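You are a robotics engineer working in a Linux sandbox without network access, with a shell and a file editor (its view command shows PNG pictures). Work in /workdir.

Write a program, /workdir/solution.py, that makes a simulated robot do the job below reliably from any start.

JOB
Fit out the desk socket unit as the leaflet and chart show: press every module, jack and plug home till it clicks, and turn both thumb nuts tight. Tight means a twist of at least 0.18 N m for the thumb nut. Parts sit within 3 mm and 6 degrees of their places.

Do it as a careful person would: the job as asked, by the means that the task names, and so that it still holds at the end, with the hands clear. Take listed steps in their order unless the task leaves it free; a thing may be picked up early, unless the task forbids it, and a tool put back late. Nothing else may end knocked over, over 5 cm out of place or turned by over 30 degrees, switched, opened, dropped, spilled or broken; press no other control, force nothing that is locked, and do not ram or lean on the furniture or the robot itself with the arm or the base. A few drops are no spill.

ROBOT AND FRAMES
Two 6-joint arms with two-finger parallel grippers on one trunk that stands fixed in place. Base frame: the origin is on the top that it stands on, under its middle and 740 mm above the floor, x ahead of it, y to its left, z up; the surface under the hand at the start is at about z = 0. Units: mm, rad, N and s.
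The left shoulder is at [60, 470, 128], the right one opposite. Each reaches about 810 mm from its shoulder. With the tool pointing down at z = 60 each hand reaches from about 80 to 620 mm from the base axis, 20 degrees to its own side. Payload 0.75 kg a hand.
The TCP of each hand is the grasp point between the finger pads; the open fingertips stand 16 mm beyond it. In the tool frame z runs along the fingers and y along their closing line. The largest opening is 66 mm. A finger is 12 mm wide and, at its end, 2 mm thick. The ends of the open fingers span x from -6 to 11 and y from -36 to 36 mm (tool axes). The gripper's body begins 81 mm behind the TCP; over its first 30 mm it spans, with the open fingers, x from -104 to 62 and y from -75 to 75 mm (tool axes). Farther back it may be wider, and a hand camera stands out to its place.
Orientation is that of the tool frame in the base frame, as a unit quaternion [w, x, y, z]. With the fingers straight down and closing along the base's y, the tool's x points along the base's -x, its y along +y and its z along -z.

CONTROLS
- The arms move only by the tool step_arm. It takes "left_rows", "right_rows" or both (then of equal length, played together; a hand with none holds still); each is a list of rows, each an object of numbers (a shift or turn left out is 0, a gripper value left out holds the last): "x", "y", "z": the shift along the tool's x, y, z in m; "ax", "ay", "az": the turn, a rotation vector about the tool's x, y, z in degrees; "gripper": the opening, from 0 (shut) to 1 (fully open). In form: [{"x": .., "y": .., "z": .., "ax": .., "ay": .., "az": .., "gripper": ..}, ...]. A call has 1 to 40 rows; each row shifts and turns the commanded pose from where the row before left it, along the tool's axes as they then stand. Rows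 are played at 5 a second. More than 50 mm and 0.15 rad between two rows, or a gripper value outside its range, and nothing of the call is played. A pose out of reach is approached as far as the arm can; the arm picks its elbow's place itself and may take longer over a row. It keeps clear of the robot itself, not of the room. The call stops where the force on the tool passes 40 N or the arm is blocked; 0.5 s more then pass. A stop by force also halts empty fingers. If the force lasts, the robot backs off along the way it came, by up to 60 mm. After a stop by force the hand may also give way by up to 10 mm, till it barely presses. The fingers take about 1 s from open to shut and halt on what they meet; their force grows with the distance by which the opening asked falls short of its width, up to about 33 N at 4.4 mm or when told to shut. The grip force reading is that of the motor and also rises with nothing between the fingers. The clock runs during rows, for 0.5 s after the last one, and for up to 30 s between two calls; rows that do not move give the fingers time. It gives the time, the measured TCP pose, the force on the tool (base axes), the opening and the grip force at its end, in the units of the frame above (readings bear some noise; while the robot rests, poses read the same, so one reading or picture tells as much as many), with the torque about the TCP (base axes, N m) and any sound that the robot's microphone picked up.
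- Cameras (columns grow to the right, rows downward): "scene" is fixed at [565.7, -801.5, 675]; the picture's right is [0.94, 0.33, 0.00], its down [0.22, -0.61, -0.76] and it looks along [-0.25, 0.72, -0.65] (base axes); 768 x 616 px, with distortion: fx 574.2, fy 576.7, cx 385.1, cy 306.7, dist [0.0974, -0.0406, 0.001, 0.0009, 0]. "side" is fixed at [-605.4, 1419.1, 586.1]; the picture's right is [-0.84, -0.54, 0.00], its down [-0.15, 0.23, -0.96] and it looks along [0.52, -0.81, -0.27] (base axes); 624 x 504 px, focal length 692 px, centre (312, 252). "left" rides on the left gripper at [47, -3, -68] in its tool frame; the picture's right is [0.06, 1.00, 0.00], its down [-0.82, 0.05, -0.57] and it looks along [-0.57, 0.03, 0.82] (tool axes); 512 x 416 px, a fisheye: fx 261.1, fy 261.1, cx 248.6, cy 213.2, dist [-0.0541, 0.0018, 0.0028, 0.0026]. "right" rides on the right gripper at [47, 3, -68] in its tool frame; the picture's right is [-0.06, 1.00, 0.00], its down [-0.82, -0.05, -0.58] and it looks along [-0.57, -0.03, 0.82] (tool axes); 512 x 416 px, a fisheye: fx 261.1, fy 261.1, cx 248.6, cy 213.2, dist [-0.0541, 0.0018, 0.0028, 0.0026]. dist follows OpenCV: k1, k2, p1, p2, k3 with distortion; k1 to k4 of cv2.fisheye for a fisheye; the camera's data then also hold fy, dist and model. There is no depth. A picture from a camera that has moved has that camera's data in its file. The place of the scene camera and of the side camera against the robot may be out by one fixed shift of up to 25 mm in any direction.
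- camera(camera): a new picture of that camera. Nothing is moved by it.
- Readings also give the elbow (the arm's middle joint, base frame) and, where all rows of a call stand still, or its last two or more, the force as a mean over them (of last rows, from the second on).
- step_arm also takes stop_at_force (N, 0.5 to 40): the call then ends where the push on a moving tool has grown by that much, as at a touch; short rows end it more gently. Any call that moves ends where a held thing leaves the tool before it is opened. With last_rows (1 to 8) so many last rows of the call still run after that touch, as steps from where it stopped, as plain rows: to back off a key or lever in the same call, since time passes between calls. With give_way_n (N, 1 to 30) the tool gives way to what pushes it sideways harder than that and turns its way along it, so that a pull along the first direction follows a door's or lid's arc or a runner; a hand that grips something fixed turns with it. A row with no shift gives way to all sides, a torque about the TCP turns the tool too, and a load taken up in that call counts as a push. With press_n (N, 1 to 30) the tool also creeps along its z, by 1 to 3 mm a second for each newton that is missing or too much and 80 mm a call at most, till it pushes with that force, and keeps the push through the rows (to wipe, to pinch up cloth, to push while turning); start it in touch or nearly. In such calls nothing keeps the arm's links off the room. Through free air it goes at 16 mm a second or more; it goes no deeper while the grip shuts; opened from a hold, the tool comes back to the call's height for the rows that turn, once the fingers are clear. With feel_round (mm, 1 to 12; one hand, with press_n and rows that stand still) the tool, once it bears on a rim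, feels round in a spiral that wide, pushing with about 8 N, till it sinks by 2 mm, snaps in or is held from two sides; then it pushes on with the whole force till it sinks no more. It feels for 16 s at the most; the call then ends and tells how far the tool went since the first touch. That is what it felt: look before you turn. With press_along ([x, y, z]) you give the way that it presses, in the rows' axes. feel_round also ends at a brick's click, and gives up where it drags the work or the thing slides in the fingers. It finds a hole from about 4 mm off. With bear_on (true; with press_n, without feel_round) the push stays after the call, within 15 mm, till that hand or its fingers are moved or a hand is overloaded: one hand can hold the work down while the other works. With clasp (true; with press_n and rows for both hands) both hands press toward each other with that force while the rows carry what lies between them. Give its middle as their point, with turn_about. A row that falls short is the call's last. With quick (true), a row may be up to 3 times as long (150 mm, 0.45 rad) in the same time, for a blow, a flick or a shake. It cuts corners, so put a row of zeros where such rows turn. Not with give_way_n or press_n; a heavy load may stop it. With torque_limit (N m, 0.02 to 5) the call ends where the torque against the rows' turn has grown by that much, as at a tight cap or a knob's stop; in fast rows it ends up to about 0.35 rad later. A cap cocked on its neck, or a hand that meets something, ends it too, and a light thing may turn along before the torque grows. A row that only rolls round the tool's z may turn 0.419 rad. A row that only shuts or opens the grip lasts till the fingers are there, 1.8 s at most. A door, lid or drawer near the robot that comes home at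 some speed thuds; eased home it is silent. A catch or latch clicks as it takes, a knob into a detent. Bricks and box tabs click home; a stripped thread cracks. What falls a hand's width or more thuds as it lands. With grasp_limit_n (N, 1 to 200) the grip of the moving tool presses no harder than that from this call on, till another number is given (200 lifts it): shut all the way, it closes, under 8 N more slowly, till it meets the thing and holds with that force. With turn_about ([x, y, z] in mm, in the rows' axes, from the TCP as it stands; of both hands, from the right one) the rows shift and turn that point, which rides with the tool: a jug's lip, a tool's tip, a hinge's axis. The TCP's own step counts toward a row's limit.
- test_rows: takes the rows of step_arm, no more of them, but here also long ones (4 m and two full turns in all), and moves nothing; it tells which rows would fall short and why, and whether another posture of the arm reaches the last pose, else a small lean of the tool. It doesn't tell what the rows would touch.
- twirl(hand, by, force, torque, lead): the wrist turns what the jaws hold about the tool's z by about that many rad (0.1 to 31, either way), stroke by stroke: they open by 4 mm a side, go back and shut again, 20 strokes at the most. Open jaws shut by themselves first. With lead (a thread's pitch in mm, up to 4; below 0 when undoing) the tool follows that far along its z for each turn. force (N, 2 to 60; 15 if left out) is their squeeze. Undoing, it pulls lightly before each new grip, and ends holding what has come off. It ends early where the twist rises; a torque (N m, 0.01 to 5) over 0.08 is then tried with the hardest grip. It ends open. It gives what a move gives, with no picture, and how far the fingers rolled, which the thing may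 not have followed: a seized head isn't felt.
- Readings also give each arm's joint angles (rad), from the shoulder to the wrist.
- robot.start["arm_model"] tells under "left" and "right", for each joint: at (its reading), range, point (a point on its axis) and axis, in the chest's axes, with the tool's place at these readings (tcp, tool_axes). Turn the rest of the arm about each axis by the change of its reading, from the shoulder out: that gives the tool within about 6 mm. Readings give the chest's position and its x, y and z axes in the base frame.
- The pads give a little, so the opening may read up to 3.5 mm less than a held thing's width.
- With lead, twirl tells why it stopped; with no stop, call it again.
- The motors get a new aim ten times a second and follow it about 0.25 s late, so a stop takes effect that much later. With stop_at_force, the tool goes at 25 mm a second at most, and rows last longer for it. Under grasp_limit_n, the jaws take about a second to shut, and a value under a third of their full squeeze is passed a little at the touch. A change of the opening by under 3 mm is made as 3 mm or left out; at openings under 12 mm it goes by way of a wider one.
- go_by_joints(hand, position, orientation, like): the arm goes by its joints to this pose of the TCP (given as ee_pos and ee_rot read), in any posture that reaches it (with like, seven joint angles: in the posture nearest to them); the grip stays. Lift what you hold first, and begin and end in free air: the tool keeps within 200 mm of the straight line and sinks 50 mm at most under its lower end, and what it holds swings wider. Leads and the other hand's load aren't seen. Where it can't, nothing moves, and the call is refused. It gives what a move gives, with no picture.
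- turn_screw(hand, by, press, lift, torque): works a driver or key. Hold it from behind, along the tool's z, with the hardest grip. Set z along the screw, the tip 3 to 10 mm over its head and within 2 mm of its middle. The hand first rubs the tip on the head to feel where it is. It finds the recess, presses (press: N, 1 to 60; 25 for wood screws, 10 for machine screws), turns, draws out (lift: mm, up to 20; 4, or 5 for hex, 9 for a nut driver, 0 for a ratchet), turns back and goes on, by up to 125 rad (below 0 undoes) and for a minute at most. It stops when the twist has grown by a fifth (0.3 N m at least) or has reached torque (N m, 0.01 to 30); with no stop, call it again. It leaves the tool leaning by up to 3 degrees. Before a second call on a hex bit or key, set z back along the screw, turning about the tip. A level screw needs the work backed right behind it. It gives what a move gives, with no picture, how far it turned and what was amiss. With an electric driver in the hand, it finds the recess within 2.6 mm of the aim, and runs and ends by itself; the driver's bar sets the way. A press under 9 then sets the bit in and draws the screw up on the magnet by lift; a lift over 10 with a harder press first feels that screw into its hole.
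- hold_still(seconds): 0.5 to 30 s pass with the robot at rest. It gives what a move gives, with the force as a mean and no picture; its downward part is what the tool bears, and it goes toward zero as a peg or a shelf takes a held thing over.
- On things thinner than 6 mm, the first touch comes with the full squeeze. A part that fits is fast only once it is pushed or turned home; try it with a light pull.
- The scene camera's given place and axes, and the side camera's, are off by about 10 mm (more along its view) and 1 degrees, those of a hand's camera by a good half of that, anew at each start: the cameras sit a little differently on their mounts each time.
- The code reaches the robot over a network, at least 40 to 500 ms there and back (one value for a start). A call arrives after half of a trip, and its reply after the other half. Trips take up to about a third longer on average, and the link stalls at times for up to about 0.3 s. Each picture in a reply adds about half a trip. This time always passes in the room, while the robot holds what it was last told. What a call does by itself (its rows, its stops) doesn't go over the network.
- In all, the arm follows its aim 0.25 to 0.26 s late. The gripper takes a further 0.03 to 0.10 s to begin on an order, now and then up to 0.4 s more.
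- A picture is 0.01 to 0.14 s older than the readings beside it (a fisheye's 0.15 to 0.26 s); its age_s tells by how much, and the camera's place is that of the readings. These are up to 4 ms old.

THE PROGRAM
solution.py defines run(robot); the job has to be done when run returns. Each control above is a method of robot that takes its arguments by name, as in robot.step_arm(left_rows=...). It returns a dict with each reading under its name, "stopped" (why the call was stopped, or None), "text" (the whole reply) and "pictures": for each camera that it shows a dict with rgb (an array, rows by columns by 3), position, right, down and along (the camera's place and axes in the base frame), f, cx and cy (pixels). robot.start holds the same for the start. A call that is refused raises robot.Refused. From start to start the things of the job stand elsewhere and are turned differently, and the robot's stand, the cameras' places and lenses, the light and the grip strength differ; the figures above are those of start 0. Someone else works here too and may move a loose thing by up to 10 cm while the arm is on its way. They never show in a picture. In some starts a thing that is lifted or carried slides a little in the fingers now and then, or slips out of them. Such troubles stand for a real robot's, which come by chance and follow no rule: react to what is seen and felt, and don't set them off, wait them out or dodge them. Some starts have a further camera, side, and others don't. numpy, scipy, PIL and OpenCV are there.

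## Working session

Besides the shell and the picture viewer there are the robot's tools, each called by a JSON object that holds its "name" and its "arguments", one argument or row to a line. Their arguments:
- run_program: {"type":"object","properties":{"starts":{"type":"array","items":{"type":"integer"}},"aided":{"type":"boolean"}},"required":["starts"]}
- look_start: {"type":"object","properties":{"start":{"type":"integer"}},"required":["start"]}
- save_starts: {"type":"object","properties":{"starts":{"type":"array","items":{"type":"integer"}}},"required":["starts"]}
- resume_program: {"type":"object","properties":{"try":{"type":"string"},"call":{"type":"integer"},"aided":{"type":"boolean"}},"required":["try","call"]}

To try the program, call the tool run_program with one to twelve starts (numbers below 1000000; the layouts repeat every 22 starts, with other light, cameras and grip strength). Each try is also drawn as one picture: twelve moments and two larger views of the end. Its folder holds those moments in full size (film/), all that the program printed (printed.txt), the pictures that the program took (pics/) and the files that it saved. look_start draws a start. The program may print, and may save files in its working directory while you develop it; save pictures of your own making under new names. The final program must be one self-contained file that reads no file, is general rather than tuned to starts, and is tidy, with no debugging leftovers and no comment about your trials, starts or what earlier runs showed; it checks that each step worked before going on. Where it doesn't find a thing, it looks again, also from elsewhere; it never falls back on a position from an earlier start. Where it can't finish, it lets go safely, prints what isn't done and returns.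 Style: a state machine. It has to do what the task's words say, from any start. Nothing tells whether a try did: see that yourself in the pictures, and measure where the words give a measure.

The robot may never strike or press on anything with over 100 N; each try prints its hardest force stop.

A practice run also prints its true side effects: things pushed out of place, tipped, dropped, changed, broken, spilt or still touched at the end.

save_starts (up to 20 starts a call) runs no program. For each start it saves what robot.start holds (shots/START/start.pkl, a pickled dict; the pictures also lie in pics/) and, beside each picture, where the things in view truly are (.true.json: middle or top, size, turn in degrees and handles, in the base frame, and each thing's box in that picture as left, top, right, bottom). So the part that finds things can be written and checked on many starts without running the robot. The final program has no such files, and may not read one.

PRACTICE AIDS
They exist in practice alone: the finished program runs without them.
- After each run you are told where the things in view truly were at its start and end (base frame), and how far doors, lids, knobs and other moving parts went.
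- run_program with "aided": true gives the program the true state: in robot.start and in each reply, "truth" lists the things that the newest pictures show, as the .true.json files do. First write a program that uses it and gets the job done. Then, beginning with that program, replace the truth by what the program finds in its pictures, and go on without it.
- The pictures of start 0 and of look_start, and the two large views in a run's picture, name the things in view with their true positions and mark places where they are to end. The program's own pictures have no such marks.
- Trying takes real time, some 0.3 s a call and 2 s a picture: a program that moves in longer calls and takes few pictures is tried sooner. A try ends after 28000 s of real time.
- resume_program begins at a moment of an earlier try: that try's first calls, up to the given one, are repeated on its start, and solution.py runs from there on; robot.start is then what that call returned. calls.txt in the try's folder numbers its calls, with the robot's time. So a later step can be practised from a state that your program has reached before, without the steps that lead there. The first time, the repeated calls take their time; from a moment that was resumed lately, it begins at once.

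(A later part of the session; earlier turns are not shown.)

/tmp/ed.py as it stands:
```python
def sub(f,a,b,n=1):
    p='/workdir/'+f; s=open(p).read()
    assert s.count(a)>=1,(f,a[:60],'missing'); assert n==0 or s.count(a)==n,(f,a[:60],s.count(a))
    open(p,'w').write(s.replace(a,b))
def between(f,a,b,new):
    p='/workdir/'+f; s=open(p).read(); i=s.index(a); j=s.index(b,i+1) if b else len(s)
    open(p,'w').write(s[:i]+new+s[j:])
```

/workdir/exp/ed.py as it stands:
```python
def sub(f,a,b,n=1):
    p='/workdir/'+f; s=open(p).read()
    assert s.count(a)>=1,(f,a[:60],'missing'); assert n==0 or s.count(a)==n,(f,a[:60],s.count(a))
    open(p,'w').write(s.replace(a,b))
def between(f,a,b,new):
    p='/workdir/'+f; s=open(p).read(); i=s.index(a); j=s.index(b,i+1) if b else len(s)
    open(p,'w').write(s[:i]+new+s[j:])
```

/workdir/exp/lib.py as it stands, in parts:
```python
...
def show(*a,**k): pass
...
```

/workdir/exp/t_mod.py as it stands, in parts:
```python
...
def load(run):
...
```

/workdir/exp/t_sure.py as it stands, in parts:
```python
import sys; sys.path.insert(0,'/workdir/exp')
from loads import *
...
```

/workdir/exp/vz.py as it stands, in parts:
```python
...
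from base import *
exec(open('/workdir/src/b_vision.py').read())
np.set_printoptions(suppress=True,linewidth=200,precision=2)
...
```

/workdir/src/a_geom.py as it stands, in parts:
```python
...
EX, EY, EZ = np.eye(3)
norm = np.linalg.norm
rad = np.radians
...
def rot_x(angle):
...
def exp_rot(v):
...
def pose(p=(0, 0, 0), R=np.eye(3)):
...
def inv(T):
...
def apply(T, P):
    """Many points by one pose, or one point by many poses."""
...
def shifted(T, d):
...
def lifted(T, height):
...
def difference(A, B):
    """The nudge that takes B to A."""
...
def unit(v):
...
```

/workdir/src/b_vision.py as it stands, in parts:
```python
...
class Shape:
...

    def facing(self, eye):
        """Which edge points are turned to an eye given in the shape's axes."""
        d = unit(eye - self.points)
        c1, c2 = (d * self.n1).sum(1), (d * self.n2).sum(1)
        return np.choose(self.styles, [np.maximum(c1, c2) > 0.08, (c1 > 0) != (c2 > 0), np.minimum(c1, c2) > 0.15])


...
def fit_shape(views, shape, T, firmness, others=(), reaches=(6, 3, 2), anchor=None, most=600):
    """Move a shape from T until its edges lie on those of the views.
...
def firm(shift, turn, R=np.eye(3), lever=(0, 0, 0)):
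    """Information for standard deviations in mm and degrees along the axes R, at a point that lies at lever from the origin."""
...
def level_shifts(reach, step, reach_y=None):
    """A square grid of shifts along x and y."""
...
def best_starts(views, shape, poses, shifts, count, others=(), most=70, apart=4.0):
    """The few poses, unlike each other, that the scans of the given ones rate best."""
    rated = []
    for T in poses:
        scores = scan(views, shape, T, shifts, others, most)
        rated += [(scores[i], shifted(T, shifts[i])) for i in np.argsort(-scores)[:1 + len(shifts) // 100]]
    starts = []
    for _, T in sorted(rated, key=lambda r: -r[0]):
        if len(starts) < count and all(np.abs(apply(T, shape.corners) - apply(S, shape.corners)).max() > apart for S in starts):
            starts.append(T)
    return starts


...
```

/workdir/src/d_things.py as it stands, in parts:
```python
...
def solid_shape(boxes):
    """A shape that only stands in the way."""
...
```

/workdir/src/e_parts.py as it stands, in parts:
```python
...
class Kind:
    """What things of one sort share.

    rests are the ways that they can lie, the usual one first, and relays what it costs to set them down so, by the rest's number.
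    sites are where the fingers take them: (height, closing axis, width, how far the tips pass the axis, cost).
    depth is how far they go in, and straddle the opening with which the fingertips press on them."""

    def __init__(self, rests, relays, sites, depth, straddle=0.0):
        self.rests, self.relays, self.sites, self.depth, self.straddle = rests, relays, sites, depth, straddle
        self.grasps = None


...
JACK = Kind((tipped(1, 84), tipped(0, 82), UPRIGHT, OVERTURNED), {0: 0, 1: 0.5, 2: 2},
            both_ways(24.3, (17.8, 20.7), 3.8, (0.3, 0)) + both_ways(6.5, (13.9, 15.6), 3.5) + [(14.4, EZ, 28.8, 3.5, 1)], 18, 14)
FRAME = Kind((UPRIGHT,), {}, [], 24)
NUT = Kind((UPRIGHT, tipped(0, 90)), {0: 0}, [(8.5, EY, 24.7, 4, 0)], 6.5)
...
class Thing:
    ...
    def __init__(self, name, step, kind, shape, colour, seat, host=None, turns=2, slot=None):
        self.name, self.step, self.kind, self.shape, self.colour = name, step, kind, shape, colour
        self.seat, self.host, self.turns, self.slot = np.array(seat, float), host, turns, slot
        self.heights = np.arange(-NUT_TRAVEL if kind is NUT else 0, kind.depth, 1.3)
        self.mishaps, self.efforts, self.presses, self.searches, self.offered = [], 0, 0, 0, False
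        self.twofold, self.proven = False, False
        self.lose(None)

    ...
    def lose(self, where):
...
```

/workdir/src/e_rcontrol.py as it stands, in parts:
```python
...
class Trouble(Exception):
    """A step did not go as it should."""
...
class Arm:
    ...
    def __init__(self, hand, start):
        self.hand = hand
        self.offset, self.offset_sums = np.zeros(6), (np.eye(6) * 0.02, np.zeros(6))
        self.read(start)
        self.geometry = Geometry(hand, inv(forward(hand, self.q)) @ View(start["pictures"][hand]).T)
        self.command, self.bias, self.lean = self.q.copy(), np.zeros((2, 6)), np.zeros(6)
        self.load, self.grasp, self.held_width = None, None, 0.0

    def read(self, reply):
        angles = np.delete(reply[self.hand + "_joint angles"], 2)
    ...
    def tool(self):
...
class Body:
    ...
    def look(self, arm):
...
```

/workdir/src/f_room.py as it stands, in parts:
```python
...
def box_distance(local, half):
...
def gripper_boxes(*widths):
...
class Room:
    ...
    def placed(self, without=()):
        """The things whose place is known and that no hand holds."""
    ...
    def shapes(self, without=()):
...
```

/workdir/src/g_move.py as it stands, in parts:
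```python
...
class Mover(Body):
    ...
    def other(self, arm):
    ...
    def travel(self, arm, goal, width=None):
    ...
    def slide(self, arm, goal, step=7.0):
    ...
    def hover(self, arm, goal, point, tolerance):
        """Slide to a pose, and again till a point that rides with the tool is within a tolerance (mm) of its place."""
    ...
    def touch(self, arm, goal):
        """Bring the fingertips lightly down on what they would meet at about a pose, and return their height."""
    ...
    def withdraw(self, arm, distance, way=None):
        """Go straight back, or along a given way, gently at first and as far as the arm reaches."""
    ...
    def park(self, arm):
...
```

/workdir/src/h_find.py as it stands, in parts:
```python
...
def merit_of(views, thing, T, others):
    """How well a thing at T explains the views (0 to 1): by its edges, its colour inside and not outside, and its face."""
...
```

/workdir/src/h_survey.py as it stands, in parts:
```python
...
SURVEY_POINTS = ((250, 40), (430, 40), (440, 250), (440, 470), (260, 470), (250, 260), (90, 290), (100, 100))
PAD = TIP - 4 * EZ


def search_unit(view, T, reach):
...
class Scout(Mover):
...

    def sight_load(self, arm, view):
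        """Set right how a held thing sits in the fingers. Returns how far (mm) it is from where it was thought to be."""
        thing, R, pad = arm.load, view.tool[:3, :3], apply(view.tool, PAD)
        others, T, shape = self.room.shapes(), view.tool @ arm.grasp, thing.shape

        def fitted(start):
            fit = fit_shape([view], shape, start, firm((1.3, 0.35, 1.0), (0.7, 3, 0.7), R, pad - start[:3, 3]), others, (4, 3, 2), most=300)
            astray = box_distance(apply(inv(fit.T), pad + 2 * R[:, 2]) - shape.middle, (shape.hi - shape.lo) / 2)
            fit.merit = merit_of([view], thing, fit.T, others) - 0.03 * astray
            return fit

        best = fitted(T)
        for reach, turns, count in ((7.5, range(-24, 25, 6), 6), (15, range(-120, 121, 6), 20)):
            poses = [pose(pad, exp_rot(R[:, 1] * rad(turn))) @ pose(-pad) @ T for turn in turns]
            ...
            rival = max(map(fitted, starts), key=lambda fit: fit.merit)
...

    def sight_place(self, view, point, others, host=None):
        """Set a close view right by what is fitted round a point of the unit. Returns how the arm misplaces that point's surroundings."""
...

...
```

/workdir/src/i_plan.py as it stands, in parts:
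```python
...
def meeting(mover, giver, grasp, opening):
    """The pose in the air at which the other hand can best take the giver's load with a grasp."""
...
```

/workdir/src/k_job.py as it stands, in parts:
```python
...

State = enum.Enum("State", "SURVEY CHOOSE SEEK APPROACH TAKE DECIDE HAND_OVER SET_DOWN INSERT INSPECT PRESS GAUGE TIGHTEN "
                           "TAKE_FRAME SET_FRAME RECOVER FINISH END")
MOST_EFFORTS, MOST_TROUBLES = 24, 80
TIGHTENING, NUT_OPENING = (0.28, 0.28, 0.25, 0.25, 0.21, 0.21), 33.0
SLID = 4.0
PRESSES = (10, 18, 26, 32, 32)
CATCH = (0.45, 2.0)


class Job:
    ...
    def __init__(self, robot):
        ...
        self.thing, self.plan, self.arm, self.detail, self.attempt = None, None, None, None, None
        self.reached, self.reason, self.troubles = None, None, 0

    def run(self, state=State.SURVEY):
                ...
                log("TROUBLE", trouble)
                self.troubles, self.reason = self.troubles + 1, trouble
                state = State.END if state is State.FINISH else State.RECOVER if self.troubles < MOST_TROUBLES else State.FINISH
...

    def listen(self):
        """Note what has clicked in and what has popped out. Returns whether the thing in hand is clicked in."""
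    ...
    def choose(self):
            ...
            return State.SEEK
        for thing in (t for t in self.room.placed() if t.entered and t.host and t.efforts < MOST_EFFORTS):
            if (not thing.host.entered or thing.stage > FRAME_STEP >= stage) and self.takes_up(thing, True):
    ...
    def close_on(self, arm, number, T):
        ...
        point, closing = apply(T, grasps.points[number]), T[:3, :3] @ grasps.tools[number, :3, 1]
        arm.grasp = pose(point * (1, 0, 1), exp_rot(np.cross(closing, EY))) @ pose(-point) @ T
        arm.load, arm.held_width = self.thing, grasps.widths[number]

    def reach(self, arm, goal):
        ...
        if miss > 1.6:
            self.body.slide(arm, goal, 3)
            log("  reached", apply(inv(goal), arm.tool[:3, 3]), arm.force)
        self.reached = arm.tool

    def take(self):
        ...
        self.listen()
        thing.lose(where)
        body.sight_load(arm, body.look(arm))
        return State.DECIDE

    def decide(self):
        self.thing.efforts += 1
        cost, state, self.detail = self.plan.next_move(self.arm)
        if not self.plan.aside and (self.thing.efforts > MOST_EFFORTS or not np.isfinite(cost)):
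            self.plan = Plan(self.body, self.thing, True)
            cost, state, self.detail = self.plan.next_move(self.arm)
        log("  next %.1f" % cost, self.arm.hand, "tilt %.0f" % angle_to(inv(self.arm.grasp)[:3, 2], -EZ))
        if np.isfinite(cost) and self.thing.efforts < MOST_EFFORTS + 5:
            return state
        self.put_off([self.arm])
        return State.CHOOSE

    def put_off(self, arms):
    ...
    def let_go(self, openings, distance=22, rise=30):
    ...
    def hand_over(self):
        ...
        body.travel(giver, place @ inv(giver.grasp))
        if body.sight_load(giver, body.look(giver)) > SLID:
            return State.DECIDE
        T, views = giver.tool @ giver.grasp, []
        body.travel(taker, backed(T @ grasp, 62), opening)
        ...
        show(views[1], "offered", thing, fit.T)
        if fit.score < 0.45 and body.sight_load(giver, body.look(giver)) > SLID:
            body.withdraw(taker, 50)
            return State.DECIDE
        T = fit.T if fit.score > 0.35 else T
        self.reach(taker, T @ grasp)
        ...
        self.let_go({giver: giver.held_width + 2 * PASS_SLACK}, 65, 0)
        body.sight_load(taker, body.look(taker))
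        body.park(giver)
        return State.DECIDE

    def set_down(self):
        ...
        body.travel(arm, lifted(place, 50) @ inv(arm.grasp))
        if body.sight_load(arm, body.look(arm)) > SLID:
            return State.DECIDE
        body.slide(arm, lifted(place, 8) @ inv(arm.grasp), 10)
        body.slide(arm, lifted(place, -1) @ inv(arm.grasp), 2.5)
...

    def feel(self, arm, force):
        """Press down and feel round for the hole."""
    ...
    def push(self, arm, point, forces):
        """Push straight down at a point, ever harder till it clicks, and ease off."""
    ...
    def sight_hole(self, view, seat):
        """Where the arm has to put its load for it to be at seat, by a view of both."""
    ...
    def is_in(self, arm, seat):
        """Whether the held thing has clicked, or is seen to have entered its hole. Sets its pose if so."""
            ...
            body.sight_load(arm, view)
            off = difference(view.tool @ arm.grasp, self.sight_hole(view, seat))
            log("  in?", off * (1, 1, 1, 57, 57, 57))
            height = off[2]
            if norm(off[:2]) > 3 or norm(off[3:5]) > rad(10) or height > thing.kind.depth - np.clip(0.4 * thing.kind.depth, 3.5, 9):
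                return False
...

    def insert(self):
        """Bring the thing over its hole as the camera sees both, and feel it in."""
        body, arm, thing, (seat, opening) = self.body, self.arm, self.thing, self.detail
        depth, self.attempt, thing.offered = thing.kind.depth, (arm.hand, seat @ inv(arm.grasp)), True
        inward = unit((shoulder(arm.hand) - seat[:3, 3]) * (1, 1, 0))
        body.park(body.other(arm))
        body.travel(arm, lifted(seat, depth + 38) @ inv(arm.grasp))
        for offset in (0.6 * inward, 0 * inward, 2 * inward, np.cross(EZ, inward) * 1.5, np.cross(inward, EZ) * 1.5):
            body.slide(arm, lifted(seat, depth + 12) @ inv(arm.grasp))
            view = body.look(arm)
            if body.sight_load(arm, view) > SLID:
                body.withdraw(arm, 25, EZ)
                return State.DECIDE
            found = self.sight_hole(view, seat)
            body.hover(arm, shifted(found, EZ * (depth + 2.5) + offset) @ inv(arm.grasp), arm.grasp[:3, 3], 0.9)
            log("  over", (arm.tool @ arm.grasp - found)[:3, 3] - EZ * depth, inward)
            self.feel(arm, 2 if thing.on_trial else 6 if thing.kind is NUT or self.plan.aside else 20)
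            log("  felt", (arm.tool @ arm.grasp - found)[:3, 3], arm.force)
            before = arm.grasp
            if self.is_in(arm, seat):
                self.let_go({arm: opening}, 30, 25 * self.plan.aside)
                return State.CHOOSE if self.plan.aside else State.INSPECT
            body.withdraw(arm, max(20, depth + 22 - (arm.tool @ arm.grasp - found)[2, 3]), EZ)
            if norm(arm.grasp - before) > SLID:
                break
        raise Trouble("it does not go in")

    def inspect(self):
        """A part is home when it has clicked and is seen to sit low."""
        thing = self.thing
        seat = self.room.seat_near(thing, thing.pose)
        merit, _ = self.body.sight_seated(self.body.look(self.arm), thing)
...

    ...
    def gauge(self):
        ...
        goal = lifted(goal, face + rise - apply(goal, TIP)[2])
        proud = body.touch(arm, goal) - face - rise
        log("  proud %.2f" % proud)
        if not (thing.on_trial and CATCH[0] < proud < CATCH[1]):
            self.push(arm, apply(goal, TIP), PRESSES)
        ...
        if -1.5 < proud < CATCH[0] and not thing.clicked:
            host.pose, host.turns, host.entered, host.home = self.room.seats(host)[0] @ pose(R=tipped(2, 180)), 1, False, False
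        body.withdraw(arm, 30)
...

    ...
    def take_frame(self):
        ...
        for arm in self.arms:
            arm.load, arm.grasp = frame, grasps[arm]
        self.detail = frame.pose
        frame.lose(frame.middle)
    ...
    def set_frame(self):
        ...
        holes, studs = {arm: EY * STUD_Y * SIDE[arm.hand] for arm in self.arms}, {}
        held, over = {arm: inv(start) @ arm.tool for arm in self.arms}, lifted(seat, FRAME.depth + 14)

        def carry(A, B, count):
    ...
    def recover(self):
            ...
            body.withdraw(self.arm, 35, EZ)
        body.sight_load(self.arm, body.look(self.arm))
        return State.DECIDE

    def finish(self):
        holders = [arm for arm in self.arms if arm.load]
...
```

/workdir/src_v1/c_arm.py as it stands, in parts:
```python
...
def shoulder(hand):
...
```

```bash
cd /workdir && cat > exp/t_sure2.py <<'EOF'
import pickle,numpy as np,collections
from numpy.linalg import norm
R=pickle.load(open('exp/sure.pkl','rb'))
grp=lambda n:'mod' if any(k in n for k in('socket','switch','module','carrier')) else 'jack' if 'jack' in n else n[-7:]
ok=[r for r in R if r['errs'] and norm(r['errs'][0][:3])<3.2 and abs(r['errs'][0][3])<4]
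bad=[r for r in R if r['errs'] and (norm(r['errs'][0][:3])>4.5 or abs(r['errs'][0][3])>6)]
print(len(R),len(ok),len(bad))
for g in sorted({grp(r['name']) for r in ok}):
    S=[r for r in ok if grp(r['name'])==g]; E=np.array([r['errs'] for r in S])
    print(g,len(S),'rms x,y,z,tilt sure/near/tight',*[np.sqrt((E[:,k]**2).mean(0)).round(1) for k in range(3)])
    print('    near far>3: %d >4: %d; tight>3: %d;'%(sum(r['near'][2]>3 for r in S),sum(r['near'][2]>4 for r in S),sum(r['tight'][2]>3 for r in S)),
      'rival adv>.02,.04,.08,.12 & far>4:',[sum(r['rival'][0]-r['tight'][0]>a and r['rival'][2]>4 for r in S) for a in(.02,.04,.08,.12)],'score pct',np.percentile([r['tight'][1] for r in S],(2,10,50)).round(2))
seen=set()
for r in bad:
    k=(r['run'],r['name'],round(norm(r['errs'][0][:3])/3))
    if k in seen: continue
    seen.add(k); print(r['run'],r['n'],r['name'][:8],r['idx'],np.round(r['errs'][0]).astype(int),'tight s%.2f f%.0f'%r['tight'][1:],'near f%.0f'%r['near'][2],'adv %.2f f%.0f'%(r['rival'][0]-r['tight'][0],r['rival'][2]))
EOF
python exp/t_sure2.py | head -70
```

```text
748 487 185
 dongle 7 rms x,y,z,tilt sure/near/tight [1.3 0.5 1.6 0.7] [1.7 0.6 1.  2.1] [1.3 0.6 1.5 1. ]
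    near far>3: 0 >4: 0; tight>3: 0; rival adv>.02,.04,.08,.12 & far>4: [np.int64(3), np.int64(3), np.int64(3), np.int64(1)] score pct [0.36 0.4  0.59]
charger 9 rms x,y,z,tilt sure/near/tight [1.1 0.6 0.9 1.1] [0.9 0.7 1.2 0.6] [0.9 0.7 1.  0.9]
    near far>3: 0 >4: 0; tight>3: 0; rival adv>.02,.04,.08,.12 & far>4: [np.int64(3), np.int64(3), np.int64(1), np.int64(0)] score pct [0.49 0.54 0.6 ]
eceiver 4 rms x,y,z,tilt sure/near/tight [0.8 0.4 0.2 0.4] [0.5 0.4 0.5 1.6] [0.5 0.4 0.2 0.2]
    near far>3: 0 >4: 0; tight>3: 0; rival adv>.02,.04,.08,.12 & far>4: [np.int64(4), np.int64(4), np.int64(2), np.int64(1)] score pct [0.27 0.3  0.41]
jack 279 rms x,y,z,tilt sure/near/tight [0.8 0.5 1.1 1.1] [0.7 0.5 1.  1.3] [0.7 0.5 1.  1. ]
    near far>3: 2 >4: 0; tight>3: 0; rival adv>.02,.04,.08,.12 & far>4: [np.int64(20), np.int64(12), np.int64(3), np.int64(2)] score pct [0.31 0.44 0.57]
mod 177 rms x,y,z,tilt sure/near/tight [0.7 0.5 0.7 0.8] [0.5 0.5 0.6 0.7] [0.5 0.5 0.6 0.6]
    near far>3: 4 >4: 0; tight>3: 1; rival adv>.02,.04,.08,.12 & far>4: [np.int64(4), np.int64(4), np.int64(0), np.int64(0)] score pct [0.47 0.53 0.66]
y stick 11 rms x,y,z,tilt sure/near/tight [0.9 0.4 0.8 1.2] [1.  0.4 0.8 1.3] [1.  0.4 0.8 1. ]
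    near far>3: 0 >4: 0; tight>3: 0; rival adv>.02,.04,.08,.12 & far>4: [np.int64(5), np.int64(4), np.int64(2), np.int64(1)] score pct [0.38 0.42 0.53]
10 79 blank mo 1 [ 8  1 -8  0] tight s0.13 f1 near f1 adv 0.20 f12
10 123 white so 3 [ 2  1  0 -6] tight s0.40 f1 near f2 adv 0.10 f8
10 158 black ca 1 [-2  1  1 85] tight s0.21 f1 near f1 adv 0.46 f16
10 185 black ca 2 [  0  -1   0 -95] tight s0.24 f1 near f1 adv 0.03 f10
10 214 black ca 1 [ -6  -2   0 -36] tight s0.49 f0 near f0 adv 0.03 f14
10 301 black ca 1 [ -3  -1   7 -26] tight s0.30 f1 near f1 adv 0.00 f17
10 456 charging 3 [ -3   0   0 -10] tight s0.26 f1 near f2 adv 0.15 f8
10 558 switch 1 [ 0  0 -2 86] tight s0.39 f2 near f2 adv 0.43 f16
10 573 switch 1 [-12   0   1 -20] tight s0.41 f1 near f1 adv 0.00 f31
10 588 switch 1 [-11   0   9 -21] tight s0.47 f1 near f1 adv -0.10 f14
10 759 switch 1 [-10  -1   0 -19] tight s0.41 f0 near f0 adv 0.05 f8
11 141 charging 2 [ 1  0 -5 -3] tight s0.29 f1 near f2 adv 0.17 f6
11 475 yellow j 1 [-1  0 -1 -8] tight s0.39 f1 near f1 adv 0.15 f4
11 479 yellow j 2 [-1  1 -1  8] tight s0.38 f0 near f1 adv 0.09 f4
11 527 orange j 1 [-6  0 -2  2] tight s0.11 f1 near f1 adv 0.20 f7
t2 582 orange j 3 [  1  -1   8 -26] tight s0.16 f1 near f2 adv 0.23 f15
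t2 584 orange j 4 [  1   0   7 -26] tight s0.29 f1 near f1 adv 0.15 f13
t3 78 black ca 2 [ 1  0 -5 -1] tight s0.30 f1 near f6 adv 0.20 f5
t3 210 blank mo 2 [ 1  0 -6 -1] tight s0.29 f0 near f0 adv 0.24 f6
t3 262 switch 2 [ 2  0 -9 -2] tight s0.33 f1 near f2 adv 0.17 f12
t3 271 switch 4 [ 4  0 -6  2] tight s0.34 f1 near f2 adv 0.16 f10
t3 691 green ja 2 [ 0  0 -5  1] tight s0.46 f1 near f1 adv 0.05 f6
t3 826 green ja 3 [ -2   1   0 -11] tight s0.39 f0 near f1 adv 0.15 f5
t4 125 red sock 1 [-7  0 -4  0] tight s0.22 f1 near f1 adv 0.39 f10
t4 132 red sock 3 [-10   1  -4  -9] tight s0.21 f1 near f1 adv 0.45 f15
t4 182 white ca 3 [ -6   0  -4 -20] tight s0.29 f1 near f1 adv 0.21 f16
t4 258 switch 1 [-7 -1 -4  0] tight s0.16 f1 near f1 adv 0.61 f9
t4 444 yellow j 1 [-1  0  0 -8] tight s0.32 f0 near f1 adv 0.14 f3
t7 324 switch 1 [ 1  1  2 85] tight s0.27 f1 near f1 adv 0.10 f7
t7 390 switch 1 [ 0  2 14 -5] tight s0.51 f0 near f0 adv 0.06 f9
t7 419 switch 1 [ 0  2 13 -8] tight s0.49 f1 near f1 adv 0.03 f8
t7 450 switch 1 [3 4 2 5] tight s0.25 f0 near f1 adv 0.06 f6
t7 553 switch 1 [-10   2   2 -83] tight s0.58 f0 near f0 adv 0.03 f5
t8 297 yellow j 1 [5 0 0 1] tight s0.18 f0 near f0 adv 0.24 f7
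t8 693 charger 5 [ 2  0 -5  5] tight s0.58 f1 near f2 adv 0.10 f22
t9 177 blank mo 2 [ 2  0 -5 -1] tight s0.36 f0 near f1 adv 0.22 f6
t9 743 receiver 1 [-2  1  1  8] tight s0.28 f1 near f1 adv 0.13 f5
```

```bash
cd /workdir && cp -r src old/src_0620 && cat > /tmp/e1.py <<'EOF'
import sys; sys.path.insert(0,'/workdir/exp')
from ed import *
between('src/h_survey.py','    def sight_load(self, arm, view):','    def sight_place(self','''    def fit_load(self, view, arm, give, others):
        """The fit of a held thing near where it is known to sit, with some give (mm, degrees), and the best of all the ways
        in which it may have slid or turned between the fingers."""
        thing, R, pad, T = arm.load, arm.tool[:3, :3], apply(arm.tool, PAD), arm.tool @ arm.known_grasp
        shape = thing.shape

        def fitted(start, shift, turn):
            fit = fit_shape([view], shape, start, firm(shift, (0.7, turn, 0.7), R, pad - start[:3, 3]), others, (4, 3, 2), most=300)
            astray = box_distance(apply(inv(fit.T), pad + 2 * R[:, 2]) - shape.middle, (shape.hi - shape.lo) / 2)
            fit.merit = merit_of([view], thing, fit.T, others) - 0.03 * astray
            return fit

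        near = best = fitted(T, *give)
        for reach, turns, count in ((7.5, range(-24, 25, 6), 6), (15, range(-120, 121, 6), 20)):
            poses = [pose(pad, exp_rot(R[:, 1] * rad(turn))) @ pose(-pad) @ T for turn in turns]
            starts = best_starts([view], shape, poses, level_shifts(reach, 1.5)[:, (0, 2, 1)] @ R.T, count, others, 100, 2)
            rival = max((fitted(start, (1.3, give[0][1], 1.3), 3) for start in starts), key=lambda fit: fit.merit)
            best = rival if rival.merit > best.merit + 0.01 + reach / 500 else best
            if best.score > 0.55:
                break
        log("  load %.2f %.2f" % (near.merit, near.score), (inv(arm.tool) @ near.T - arm.known_grasp)[:3, 3], np.degrees(R.T @ difference(near.T, T)[3:]), arm.width, *(() if best is near else ("best %.2f %.2f" % (best.merit, best.score), (inv(arm.tool) @ best.T - arm.known_grasp)[:3, 3], np.degrees(R.T @ difference(best.T, T)[3:]))))
        show(view, "load", thing, near.T)
        show(view, "rival", thing, best.T) if best is not near else None
        return near, best

    def sight_load(self, arm, view):
        """Set right how a held thing sits in the fingers, by the hand's own view. Returns False if it seems to have slid.

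        That view tells little along its own line, so it may only raise a doubt."""
        near, best = self.fit_load(view, arm, ((0.8, 0.35, 0.5), 1), self.room.shapes())
        arm.doubt = (best.merit - near.merit) * (arm.load.shape.apart(best.T, near.T) > SLID) + max(0.3 - near.score, 0)
        arm.grasp = inv(view.tool) @ near.T
        arm.seeming_grasp = inv(view.tool) @ (best if arm.doubt > arm.leeway else near).T
        return arm.doubt <= arm.leeway

    def sight_load_sidelong(self, arm, view):
        """Learn anew how a held thing sits in the fingers, by a view from the other hand."""
        _, best = self.fit_load(view, arm, ((1.5, 0.8, 1.5), 2), [(solid_shape(gripper_boxes(arm.width)), arm.tool)])
        if best.score > 0.35 and arm.load.shape.apart(best.T, arm.tool @ arm.known_grasp) > 0.7 * SLID:
            grasp = inv(arm.tool) @ best.T
            arm.hold(arm.load, shifted(grasp, EY * apply(arm.known_grasp @ inv(grasp), PAD)[1]), arm.held_width)
        self.sight_load(arm, self.look(arm))
        arm.leeway = max(arm.leeway, arm.doubt + 0.03)

''')
sub('src/h_survey.py','PAD = TIP - 4 * EZ\n','PAD = TIP - 4 * EZ\nSLID = 4.0\n')
sub('src/k_job.py','SLID = 4.0\n','')
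sub('src/k_job.py','CATCH = (0.45, 2.0)\n','OFFSETS = ((0.6, 0), (0, 0), (2, 0), (0.6, 1.5), (0.6, -1.5), (-1.5, 0))\n')
sub('src/b_vision.py','''    def facing(self, eye):''','''    def apart(self, A, B):
        """How far its corners are apart at the most between two poses."""
        return norm(apply(A, self.corners) - apply(B, self.corners), axis=1).max()

    def facing(self, eye):''')
sub('src/b_vision.py','all(np.abs(apply(T, shape.corners) - apply(S, shape.corners)).max() > apart for S in starts)','all(shape.apart(T, S) > apart for S in starts)')
sub('src/e_rcontrol.py','''        self.load, self.grasp, self.held_width = None, None, 0.0

''','''        self.hold(None, None, 0.0)

    def hold(self, load, grasp, width):
        """Note a new, well known hold. A later view that doubts it by no more than the leeway is not believed."""
        self.load, self.held_width, self.doubt, self.leeway = load, width, 0.0, 0.06
        self.grasp = self.known_grasp = self.seeming_grasp = grasp

''')
sub('src/k_job.py','''        arm.grasp = pose(point * (1, 0, 1), exp_rot(np.cross(closing, EY))) @ pose(-point) @ T
        arm.load, arm.held_width = self.thing, grasps.widths[number]
''','''        arm.hold(self.thing, pose(point * (1, 0, 1), exp_rot(np.cross(closing, EY))) @ pose(-point) @ T, grasps.widths[number])
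''')
sub('src/k_job.py','''        thing.lose(where)
        body.sight_load(arm, body.look(arm))
        return State.DECIDE
''','''        thing.lose(where)
        return State.DECIDE if body.sight_load(arm, body.look(arm)) else State.CHECK_HOLD

    def check_hold(self):
        """Let the other hand see from the side how the thing sits in the fingers."""
        body, holder = self.body, self.arm
        viewer, holder.leeway = body.other(holder), max(holder.leeway, holder.doubt + 0.03)
        stance = inv(holder.grasp) @ pose(PAD, rot_x(rad(-90 * SIDE[holder.hand]))) @ pose((0, 0, -45 - holder.held_width / 2))
        place = meeting(body, holder, stance, OPENING)
        body.park(viewer)
        body.travel(holder, place @ inv(holder.grasp))
        body.travel(viewer, holder.tool @ holder.grasp @ stance, OPENING)
        body.sight_load_sidelong(holder, body.look(viewer))
        body.park(viewer)
        return State.DECIDE
''')
sub('src/k_job.py','TAKE DECIDE HAND_OVER SET_DOWN INSERT INSPECT PRESS GAUGE TIGHTEN "\n                           "TAKE_FRAME','TAKE CHECK_HOLD DECIDE HAND_OVER SET_DOWN INSERT INSPECT PRESS GAUGE "\n                           "TIGHTEN TAKE_FRAME')
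sub('src/k_job.py','''        if body.sight_load(giver, body.look(giver)) > SLID:
            return State.DECIDE
        T, views''','''        if not body.sight_load(giver, body.look(giver)):
            return State.CHECK_HOLD
        T, views''')
sub('src/k_job.py','''        if fit.score < 0.45 and body.sight_load(giver, body.look(giver)) > SLID:
            body.withdraw(taker, 50)
            return State.DECIDE
''','''        if fit.score < 0.45 and not body.sight_load(giver, body.look(giver)):
            body.withdraw(taker, 50)
            return State.CHECK_HOLD
''')
sub('src/k_job.py','''        body.sight_load(taker, body.look(taker))
        body.park(giver)
        return State.DECIDE
''','''        steady = body.sight_load(taker, body.look(taker))
        body.park(giver)
        return State.DECIDE if steady else State.CHECK_HOLD
''')
sub('src/k_job.py','''        if body.sight_load(arm, body.look(arm)) > SLID:
            return State.DECIDE
        body.slide(arm, lifted(place, 8)''','''        if not body.sight_load(arm, body.look(arm)):
            return State.CHECK_HOLD
        body.slide(arm, lifted(place, 8)''')
sub('src/k_job.py','off = difference(view.tool @ arm.grasp, self.sight_hole(view, seat))','off = difference(view.tool @ arm.seeming_grasp, self.sight_hole(view, seat))')
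sub('src/k_job.py','np.clip(0.4 * thing.kind.depth, 3.5, 9)','np.clip(0.33 * thing.kind.depth, 3, 9)')
between('src/k_job.py','        depth, self.attempt, thing.offered = thing.kind.depth','    def inspect(self):','''        depth, self.attempt, thing.offered = thing.kind.depth, (arm.hand, seat @ inv(arm.grasp)), True
        inward, gentle = unit((shoulder(arm.hand) - seat[:3, 3]) * (1, 1, 0)), thing.on_trial or thing.kind is NUT or self.plan.aside
        body.park(body.other(arm))
        body.travel(arm, lifted(seat, depth + 38) @ inv(arm.grasp))
        for _ in range(3):
            body.slide(arm, lifted(seat, depth + 14) @ inv(arm.grasp))
            view = body.look(arm)
            if not body.sight_load(arm, view):
                body.withdraw(arm, 25, EZ)
                return State.CHECK_HOLD
            found, offset = self.sight_hole(view, seat), OFFSETS[thing.misses % len(OFFSETS)] @ np.array([inward, np.cross(EZ, inward)])
            body.hover(arm, shifted(found, EZ * (depth + 2.5) + offset) @ inv(arm.grasp), arm.grasp[:3, 3], 0.9)
            log("  over", (arm.tool @ arm.grasp - found)[:3, 3] - EZ * depth, inward)
            self.feel(arm, 6 if gentle else 8)
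            log("  felt", (arm.tool @ arm.grasp - found)[:3, 3], arm.force)
            if not (gentle or self.listen()) and (arm.tool @ arm.grasp - found)[2, 3] < depth - 1.5:
                self.feel(arm, 20)
                log("  felt", (arm.tool @ arm.grasp - found)[:3, 3], arm.force)
            if self.is_in(arm, seat):
                self.let_go({arm: opening}, 30, 25 * self.plan.aside)
                return State.CHOOSE if self.plan.aside else State.INSPECT
            thing.misses, height = thing.misses + 1, (arm.tool @ arm.grasp - found)[2, 3]
            body.withdraw(arm, max(20, depth + 22 - height), EZ)
            if arm.doubt > arm.leeway or height > depth + 3:
                break
        raise Trouble("it does not go in")

''')
sub('src/e_parts.py','self.mishaps, self.efforts, self.presses, self.searches, self.offered = [], 0, 0, 0, False\n        self.twofold, self.proven = False, False',
 'self.mishaps, self.efforts, self.misses, self.presses, self.searches = [], 0, 0, 0, 0\n        self.offered, self.twofold, self.proven = False, False, False')
sub('src/e_parts.py','''    depth is how far they go in, and straddle the opening with which the fingertips press on them."""

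    def __init__(self, rests, relays, sites, depth, straddle=0.0):
        self.rests, self.relays, self.sites, self.depth, self.straddle = rests, relays, sites, depth, straddle
''','''    depth is how far they go in, straddle the opening with which the fingertips press on them, and catch the bounds of
    how high they stand over their seat while they rest on its catch."""

    def __init__(self, rests, relays, sites, depth, straddle=0.0, catch=(2.2, 6)):
        self.rests, self.relays, self.sites, self.depth, self.straddle, self.catch = rests, relays, sites, depth, straddle, catch
''')
sub('src/e_parts.py','[(14.4, EZ, 28.8, 3.5, 1)], 18, 14)','[(14.4, EZ, 28.8, 3.5, 1)], 18, 14, (0.8, 2.5))')
between('src/k_job.py','        proud = body.touch(arm, goal) - face - rise\n        log("  proud %.2f" % proud)\n        if not (','            host.pose, host.turns','''        low, high = thing.kind.catch
        for forces in ((7,), PRESSES)[not thing.on_trial:]:
            body.slide(arm, lifted(goal, 1 + high / 2), 5)
            self.push(arm, apply(goal, TIP), forces)
            proud = body.touch(arm, goal) - face - rise
            log("  proud %.2f" % proud)
            if low < proud < high or self.listen():
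                break
        host.proven = self.listen() or -1.5 < proud < high
        if -1.5 < proud < low and not thing.clicked:
''')
sub('src/k_job.py','if t.entered and t.host and t.efforts < MOST_EFFORTS):','if t.entered and t.host and not t.clicked and t.efforts < MOST_EFFORTS):')
sub('src/k_job.py','''        held, over = {arm: inv(start) @ arm.tool for arm in self.arms}, lifted(seat, FRAME.depth + 14)
''','''        top = max([STUD_TOP + 4] + [apply(t.pose, t.shape.corners)[:, 2].max() for t in self.room.placed() if t.entered])
        held, over = {arm: inv(start) @ arm.tool for arm in self.arms}, lifted(seat, top + 10 - HOUSING_TOP)
''')
sub('src/k_job.py','''        body.sight_load(self.arm, body.look(self.arm))
        return State.DECIDE

    def finish''','''        return State.DECIDE if self.failed is State.CHECK_HOLD else State.CHECK_HOLD

    def finish''')
sub('src/k_job.py','self.reached, self.reason, self.troubles = None, None, 0','self.reached, self.failed, self.troubles = None, None, 0')
sub('src/k_job.py','self.troubles, self.reason = self.troubles + 1, trouble','self.troubles, self.failed = self.troubles + 1, state')
sub('src/k_job.py','''            arm.load, arm.grasp = frame, grasps[arm]
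''','''            arm.hold(frame, grasps[arm], arm.width)
''')
EOF
python /tmp/e1.py && grep -n "reason\|CATCH" src/*.py; grep -n "def gauge" -A26 src/k_job.py; cat src/a_geom.py | sed -n 1,108p | grep -A4 "^def \(lifted\|backed\|shifted\|difference\|nudged\)"
```

```text
398:    def gauge(self):
399-        """Feel how high a part stands in a twofold module. In its own hole it rests on the catch, or else clicks when pressed;
400-        if it does neither, the module has to be turned round."""
401-        body, thing, host = self.body, self.thing, self.thing.host
402-        thing.presses += 1
403-        goal, arm = self.come_over(EZ * thing.shape.hi[2], MODULE.straddle, (0, 180)), self.arm
404-        goal, rise = lifted(goal, (self.room.seat_near(thing, thing.pose) - thing.pose)[2, 3]), thing.shape.hi[2] - thing.kind.depth
405-        face = body.touch(arm, lifted(goal, -rise))
406-        body.slide(arm, lifted(goal, 12))
407-        body.grip({arm: thing.kind.straddle})
408-        goal = lifted(goal, face + rise - apply(goal, TIP)[2])
409-        low, high = thing.kind.catch
410-        for forces in ((7,), PRESSES)[not thing.on_trial:]:
411-            body.slide(arm, lifted(goal, 1 + high / 2), 5)
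412-            self.push(arm, apply(goal, TIP), forces)
413-            proud = body.touch(arm, goal) - face - rise
414-            log("  proud %.2f" % proud)
415-            if low < proud < high or self.listen():
416-                break
417-        host.proven = self.listen() or -1.5 < proud < high
418-        if -1.5 < proud < low and not thing.clicked:
419-            host.pose, host.turns, host.entered, host.home = self.room.seats(host)[0] @ pose(R=tipped(2, 180)), 1, False, False
420-        body.withdraw(arm, 30)
421-        body.grip({arm: 50})
422-        return State.INSPECT
423-
424-    def stroke(self, arm, goal, squeeze, angle, step, torque):
def shifted(T, d):
    return pose(T[..., :3, 3] + d, T[..., :3, :3])


def lifted(T, height):
    return shifted(T, EZ * height)


def backed(T, distance):
    return T @ pose((0, 0, -distance))


def nudged(T, x):
    """T shifted by x[:3] and turned about its own origin by x[3:], both in the outer axes."""
    return pose(T[:3, 3] + x[:3], exp_rot(x[3:]) @ T[:3, :3])


def difference(A, B):
    """The nudge that takes B to A."""
    return np.r_[A[:3, 3] - B[:3, 3], log_rot(A[:3, :3] @ B[:3, :3].T)]
```

```bash
cd /workdir && cat > /tmp/e2.py <<'EOF'
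import sys; sys.path.insert(0,'/workdir/exp')
from ed import *
sub('src/k_job.py','''        for forces in ((7,), PRESSES)[not thing.on_trial:]:
            body.slide(arm, lifted(goal, 1 + high / 2), 5)
''','''        body.slide(arm, goal, 3)
        for forces in ((7,), PRESSES)[not thing.on_trial:]:
''')
EOF
python /tmp/e2.py; W=170 ./lg 031_start4 470 2000 'APPROACH|CHOOSE|DECIDE|reached|TAKE |place 0|host 0| cal ' | head -70; python exp/t_find.py 031 all 2>&1 | tail -32
```

```text
471   frame 0.59 -162.5 [0.1 0.2 -0.1 -0.0 0.1 0.0]
474   SET_FRAME top frame
477   frame 0.52 [1.5 -2.0 38.2]
478   frame 0.51 [-0.4 -0.8 38.7]
480   TEXT [-1.4, 0.4, -10.7] | sank
481   felt [-0.1 -1.7 1.2] [-0.5 1.0 27.1]
482   TEXT [0.0, -0.1, 0.0]
483   felt [0.1 -1.0 1.3] [0.7 0.9 0.4]
484   TEXT [0.2, 0.0, -0.3]
485   felt [1.0 -1.1 -1.6] [0.5 0.9 0.5]
488   pressed [0.7 -1.3 -1.6] [0.4 0.7 0.4]
495   frame heights (-1.83, -1.58)
495   pick 3.8 right site 8.5 24.7 open 40.7 tilt 15 skew 0 [248.6 -243.2 7.6]
498   lying 0.81 0.61 [-0.3 0.5 0.1 0.3 0.1 0.3]
498   pick 3.8 right site 8.5 24.7 open 40.7 tilt 15 skew 0 [248.3 -242.7 7.7]
500   lying 0.76 0.48 [-0.5 0.6 0.1 0.4 0.1 -3.8]
502   shut 24.8 24.7 [0.3 0.9 0.5]
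504   load 0.83 0.64 [-0.0 -0.2 0.9] [0.0 -0.7 -0.0] 24.8
504   next 3.5 right tilt 14
504   SET_DOWN left thumb nut
504   down at [230.0 50.0 6.9] [0.0 0.0 1.0]
506   load 0.82 0.64 [0.0 -0.0 -0.2] [0.0 -0.1 -0.0] 24.8
508   down [0.7 -0.1 0.6] [-1.1 -2.4 -0.2]
511   pick 0.1 left site 8.5 24.7 open 40.7 tilt 0 skew 0 [230.6 49.9 6.9]
514   lying 0.72 0.60 [2.5 0.1 0.1 0.0 0.1 -0.6]
514   pick 0.1 left site 8.5 24.7 open 40.7 tilt 0 skew 0 [233.1 50.0 7.0]
516   lying 0.77 0.52 [0.0 -0.2 0.2 0.0 -0.1 5.4]
518   shut 25.1 24.7 [-0.4 0.1 -0.4]
520   load 0.74 0.46 [-0.5 0.1 -0.5] [-0.1 -2.6 0.0] 25.1
520   next 0.0 left tilt 2
520   INSERT left thumb nut
523   load 0.74 0.49 [-0.1 -0.1 0.5] [-0.1 0.8 -0.0] 25.1
526   over [0.3 0.3 2.1] [-0.7 0.7 0.0]
527   TEXT [-0.4, 0.7, -7.6] | sank
528   felt [0.6 -0.0 -1.6] [-0.5 -0.5 0.1]
529   load 0.64 0.63 [1.6 0.0 -1.8] [0.0 1.2 -0.0] 25.1
529   in? [0.0 -0.2 -0.1 -0.4 1.1 -0.3]
531   INSPECT left thumb nut
532   seated 0.83 0.64 [-0.4 -0.2 -0.2 0.2 0.4 0.0]
533   TIGHTEN left thumb nut
535   seated 0.79 0.57 [-0.3 -0.4 -0.6 -0.2 0.2 0.1]
541   stroke 25.1 16.9 [-0.3 0.7 0.1] 2.80 -0.03
542   turned 24.8 15.2 [-0.8 -0.0 0.8] -2.69 0.04 [-1.3 1.6 2.0]
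545   stroke 25.1 16.7 [-0.0 -0.5 1.0] 2.80 -0.03
546   turned 25.1 16.4 [0.6 -0.5 1.0] -2.69 0.03 [0.1 -0.7 -0.2]
549   stroke 24.8 16.0 [-0.1 -0.9 1.2] 2.79 -0.01
550   turned 24.4 15.3 [0.6 -0.4 0.8] -2.70 0.04 [0.6 -1.3 -0.3]
553   stroke 25.1 16.0 [-0.2 -0.4 0.7] 2.80 -0.05
554   turned 25.1 15.4 [0.5 -0.1 0.7] -2.69 0.08 [0.9 -1.8 0.3]
557   stroke 24.8 16.0 [-0.2 -0.6 0.7] 2.79 -0.01
558   turned 24.4 15.7 [0.4 -0.3 0.4] -2.69 -0.01 [-0.4 -0.1 -0.1]
561   stroke 25.1 16.2 [-0.3 -0.2 0.6] 2.79 -0.02
562   turned 25.1 16.1 [0.2 -0.1 0.4] -2.70 0.02 [-0.8 0.7 -0.2]
565   stroke 24.8 16.0 [0.1 -1.0 0.8] 2.79 -0.01
566   TEXT the torque grew by the amount asked
567   turned 24.8 15.7 [1.7 0.0 0.6] -2.38 0.08 [-0.1 -0.8 0.5]
571   stroke 24.4 27.6 [-0.4 -0.1 0.7] 2.79 -0.02
572   TEXT the torque grew by the amount asked
573   turned 24.4 27.6 [-0.3 -0.4 0.8] 2.69 0.00 [1.0 -0.9 0.4]
575   stroke 24.4 28.5 [-0.3 -0.3 0.8] 2.70 0.01
576   TEXT the torque grew by the amount asked
577   turned 24.4 27.9 [-0.2 -0.4 0.8] 2.64 0.02 [0.2 -1.3 0.0]
580   seated 0.77 0.53 [-0.2 -0.6 -6.9 -0.4 -0.7 0.0]
580   pick 0.7 right site 8.5 24.7 open 40.7 tilt 0 skew 0 [257.0 -396.7 7.4]
583   lying 0.77 0.55 [0.6 -0.4 0.0 -0.0 -0.1 -0.1]
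583   pick 0.7 right site 8.5 24.7 open 40.7 tilt 0 skew 0 [257.6 -397.1 7.5]
585   lying 0.79 0.58 [0.1 -0.2 0.2 -0.0 -0.1 1.9]
588   shut 24.4 24.7 [0.8 0.6 -0.2]
590   load 0.83 0.66 [-0.4 -0.1 0.2] [-0.1 -1.6 -0.0] 24.4
590   next 0.0 right tilt 1
0 0.88 0.80 0.84 <red socket d5 tilt 0/0 yaw 1> 0.85 0.86 0.86 0.83 0.84 0.87 0.84 0.83 0.85 0.85 0.88 0.85 0.79 0.89 0.75 11s
2 0.82 0.79 0.80 0.84 0.86 0.82 0.82 0.83 0.83 0.83 0.82 0.79 0.78 0.82 0.58 <charger d8 tilt 79/81 yaw 0> 0.76 0.84 0.70 18s
3 0.82 0.81 0.85 0.86 0.85 0.84 0.82 0.82 0.83 0.83 0.85 0.80 0.79 0.79 0.78 0.79 0.88 0.70 12s
4 0.77 0.76 0.84 0.82 0.77 0.75 0.82 0.80 0.85 0.81 0.79 0.83 0.82 0.84 0.81 0.82 0.82 0.72 11s
6 0.85 0.81 0.81 0.84 0.86 0.81 0.87 0.88 0.86 0.89 0.85 0.87 0.86 0.84 0.87 0.75 0.88 0.71 9s
7 0.81 0.80 0.76 0.84 0.87 0.87 0.81 0.85 0.84 0.83 0.88 0.81 0.79 0.60 0.79 0.77 0.89 0.70 20s
8 0.73 0.77 0.77 0.82 0.91 0.79 0.79 0.84 0.85 0.83 0.83 0.78 0.56 0.82 0.83 0.75 0.85 0.71 13s
9 0.81 0.80 <white socket d5 tilt 0/0 yaw 0> 0.83 0.84 0.85 0.81 0.80 0.84 0.85 0.86 0.86 0.84 0.82 0.81 0.84 0.76 0.89 0.74 8s
10 0.81 0.77 0.83 0.84 0.88 0.81 0.84 0.79 0.84 0.80 0.82 0.83 0.82 0.78 0.85 0.73 0.84 0.73 10s
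11 0.81 0.80 0.80 0.83 0.87 0.82 0.82 0.83 0.84 0.84 0.84 0.83 0.82 0.84 0.81 0.75 0.85 0.73 12s
```

```bash
cd /workdir && W=150 ./lg 031_start4 655 2000 'APPROACH|CHOOSE|DECIDE|reached|TAKE |place 0|host 0| cal |stroke|turned|seek ' | head -64; grep " seek " runs/031_start4/log.txt | awk '$1>700' | cut -c1-120 | sed -n '1,400p' | awk 'NR%4==1' | head -14; cat exp/t_plan2.py | head -30
```

```text
655   seated 0.82 0.61 [-0.2 0.0 -6.0 -0.0 -0.5 0.0]
655   pick 1.2 right site 28.5 5.8 open 21.8 tilt 15 skew 0 [308.6 -301.4 18.1]
657   lying 0.83 0.68 [0.4 0.6 0.1 0.2 -0.2 0.3]
657   pick 0.8 right site 28.5 5.8 open 21.8 tilt 15 skew 0 [308.9 -300.8 18.2]
659   lying 0.80 0.58 [0.0 0.1 0.2 0.2 -0.3 0.1]
661   shut 5.0 5.8 [-0.7 0.6 1.1]
663   load 0.84 0.69 [0.2 -0.1 -1.0] [-0.1 -0.2 -0.2] 5.0
663   next 0.5 right tilt 15
663   INSERT safety plug
666   load 0.77 0.52 [0.8 0.2 -0.6] [-0.3 1.2 -0.1] 5.0
670   over [0.7 1.4 2.8] [-0.4 -0.9 0.0]
671   TEXT [-1.8, -2.1, -15.5] | sank
672   felt [-0.3 0.7 3.2] [1.6 3.0 0.3]
673   load 0.84 0.67 [1.3 0.0 -1.3] [-0.0 2.2 0.0] 5.0
673   in? [-0.5 -0.9 3.8 0.3 -0.7 0.4]
675   INSPECT safety plug
676   seated 0.84 0.67 [-0.2 -0.3 3.9 1.3 -1.0 -0.3]
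677   PRESS safety plug
680   seated 0.84 0.69 [-0.3 0.1 5.4 -0.0 -0.9 0.0]
682   push 10 74.2 [-0.3 0.7 5.0]
683   push 18 71.0 [3.0 -3.3 12.8]
684   TEXT heard: snap
684   push 26 69.4 [0.9 -1.0 25.4]
687   INSPECT safety plug
688   seated 0.85 0.68 [-0.6 0.4 1.2 0.2 0.0 -0.3]
689   pick 9.4 right site 52.0 28 open 44.0 tilt 45 skew 0 [183.1 -45.3 49.7]
692   lying 0.74 0.62 [0.4 -0.0 -0.1 0.0 0.2 0.9]
692   pick 8.5 right site 52.0 28 open 44.0 tilt 45 skew 0 [183.6 -45.3 49.6]
694   lying 0.78 0.68 [-0.1 0.1 -0.3 0.0 0.0 -0.1]
697   shut 27.1 28 [1.8 2.1 -0.2]
699   load 0.88 0.84 [9.5 0.0 12.8] [0.1 12.9 -0.1] 27.1
699   next inf right tilt 32
706   SEEK video dongle
715   SEEK charger
723   SEEK charger
744   TEXT left hand out of reach, approached as far as the arm can: row 9 (row 9: the arm would meet the robot's body; short by 19.0 mm and 0.07 rad)
745   TROUBLE a move was cut short: out of reach
745   RECOVER charger
747   pick 26.7 left site 51.0 22.6 open 38.6 tilt 30 skew 0 [133.3 456.4 27.8]
748   TEXT left hand out of reach, approached as far as the arm can: row 6 (row 6: the arm would meet the robot's body; short by 6.0 mm and 0.07 rad)
749   TROUBLE a move was cut short: out of reach
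749   RECOVER charger
751   pick 28.1 left site 51.0 22.6 open 38.6 tilt 30 skew 0 [133.3 456.4 27.8]
752   TEXT left hand out of reach, approached as far as the arm can: row 3 (row 3: the arm would meet the robot's body; short by 13.0 mm and 0.035 rad
753   TROUBLE a move was cut short: out of reach
753   RECOVER charger
755   pick 29.6 left site 51.0 22.6 open 38.6 tilt 30 skew 0 [133.3 456.4 27.8]
756   TEXT left hand out of reach, approached as far as the arm can: row 3 (row 3: the arm would meet the robot's body; short by 12.0 mm and 0.017 rad
757   TROUBLE a move was cut short: out of reach
757   RECOVER charger
759   pick 31.1 left site 51.0 22.6 open 38.6 tilt 30 skew 0 [133.3 456.4 27.8]
760   TEXT left hand out of reach, approached as far as the arm can: row 3 (row 3: the arm would meet the robot's body; short by 12.0 mm and 0.0 rad)
761   TROUBLE a move was cut short: out of reach
761   RECOVER charger
763   pick 32.6 left site 51.0 22.6 open 38.6 tilt 30 skew 0 [133.3 456.4 27.8]
764   TEXT left hand out of reach, approached as far as the arm can: row 3 (row 3: the arm would meet the robot's body; short by 13.0 mm and 0.0 rad)
765   TROUBLE a move was cut short: out of reach
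765   RECOVER charger
767   pick 34.1 left site 51.0 22.6 open 38.6 tilt 30 skew 0 [133.3 456.4 27.8]
768   TEXT left hand out of reach, approached as far as the arm can: row 3 (row 3: the arm would meet the robot's body; short by 12.0 mm and 0.0 rad)
769   TROUBLE a move was cut short: out of reach
769   RECOVER charger
771   pick 35.6 left site 51.0 22.6 open 38.6 tilt 30 skew 0 [133.3 456.4 27.8]
772   TEXT left hand out of reach, approached as far as the arm can: row 3 (row 3: the arm would meet the robot's body; short by 12.0 mm and 0.0 rad)
706 1791 73 seek 0 ((video dongle, 0.00, None))
715 1821 82 seek 0 ((charger, 0.00, None))
723 1860 97 seek 0 ((charger, 0.00, None))
735 1926 119 seek 6 ((charger, 0.56, [193.0 94.0 43.0]))
import sys; sys.path.insert(0,'/workdir/exp')
from sv import *
class R: 
    start=pickle.load(open('/workdir/shots/0/start.pkl','rb'))
for r in (RUNS[0],RUNS[4]):
    d=pickle.load(open(r+'/found.pkl','rb')); job=Job(R); room=job.room; room.unit=d['U']; room.unexplored=[]; room.furniture=[(b[0],T) for b,T in zip(BOARDS,d['furn'])]
    for t in room.things: t.pose=d['poses'][t.name.replace('thumb ','')]
    print(room.unit[:3,3])
    for t in room.things:
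        if t.pose is not None and t.kind is not FRAME:
            p=Plan(job.body,t); c,arm,P,k,_,o=p.pick(job.arms)
            if not np.isfinite(c):
                print(t.name,t.middle,t.pose[2,:3],'low %.1f'%apply(t.pose,t.shape.corners)[:,2].min(),[(a.hand,np.isfinite(p.reaches(a,t.pose[None],p.grasps.tools,p.grasps.widths)[0]).sum(),np.isfinite(p.values[a]).sum()) for a in job.arms],len(p.places))
        t.pose=room.seats(t)[0]; t.home=True
for k in KINDS:
    g=globals()[k].grasps
    if g: print(k,len(g.tools),len(g.takers),np.isfinite(g.passes).sum())
```

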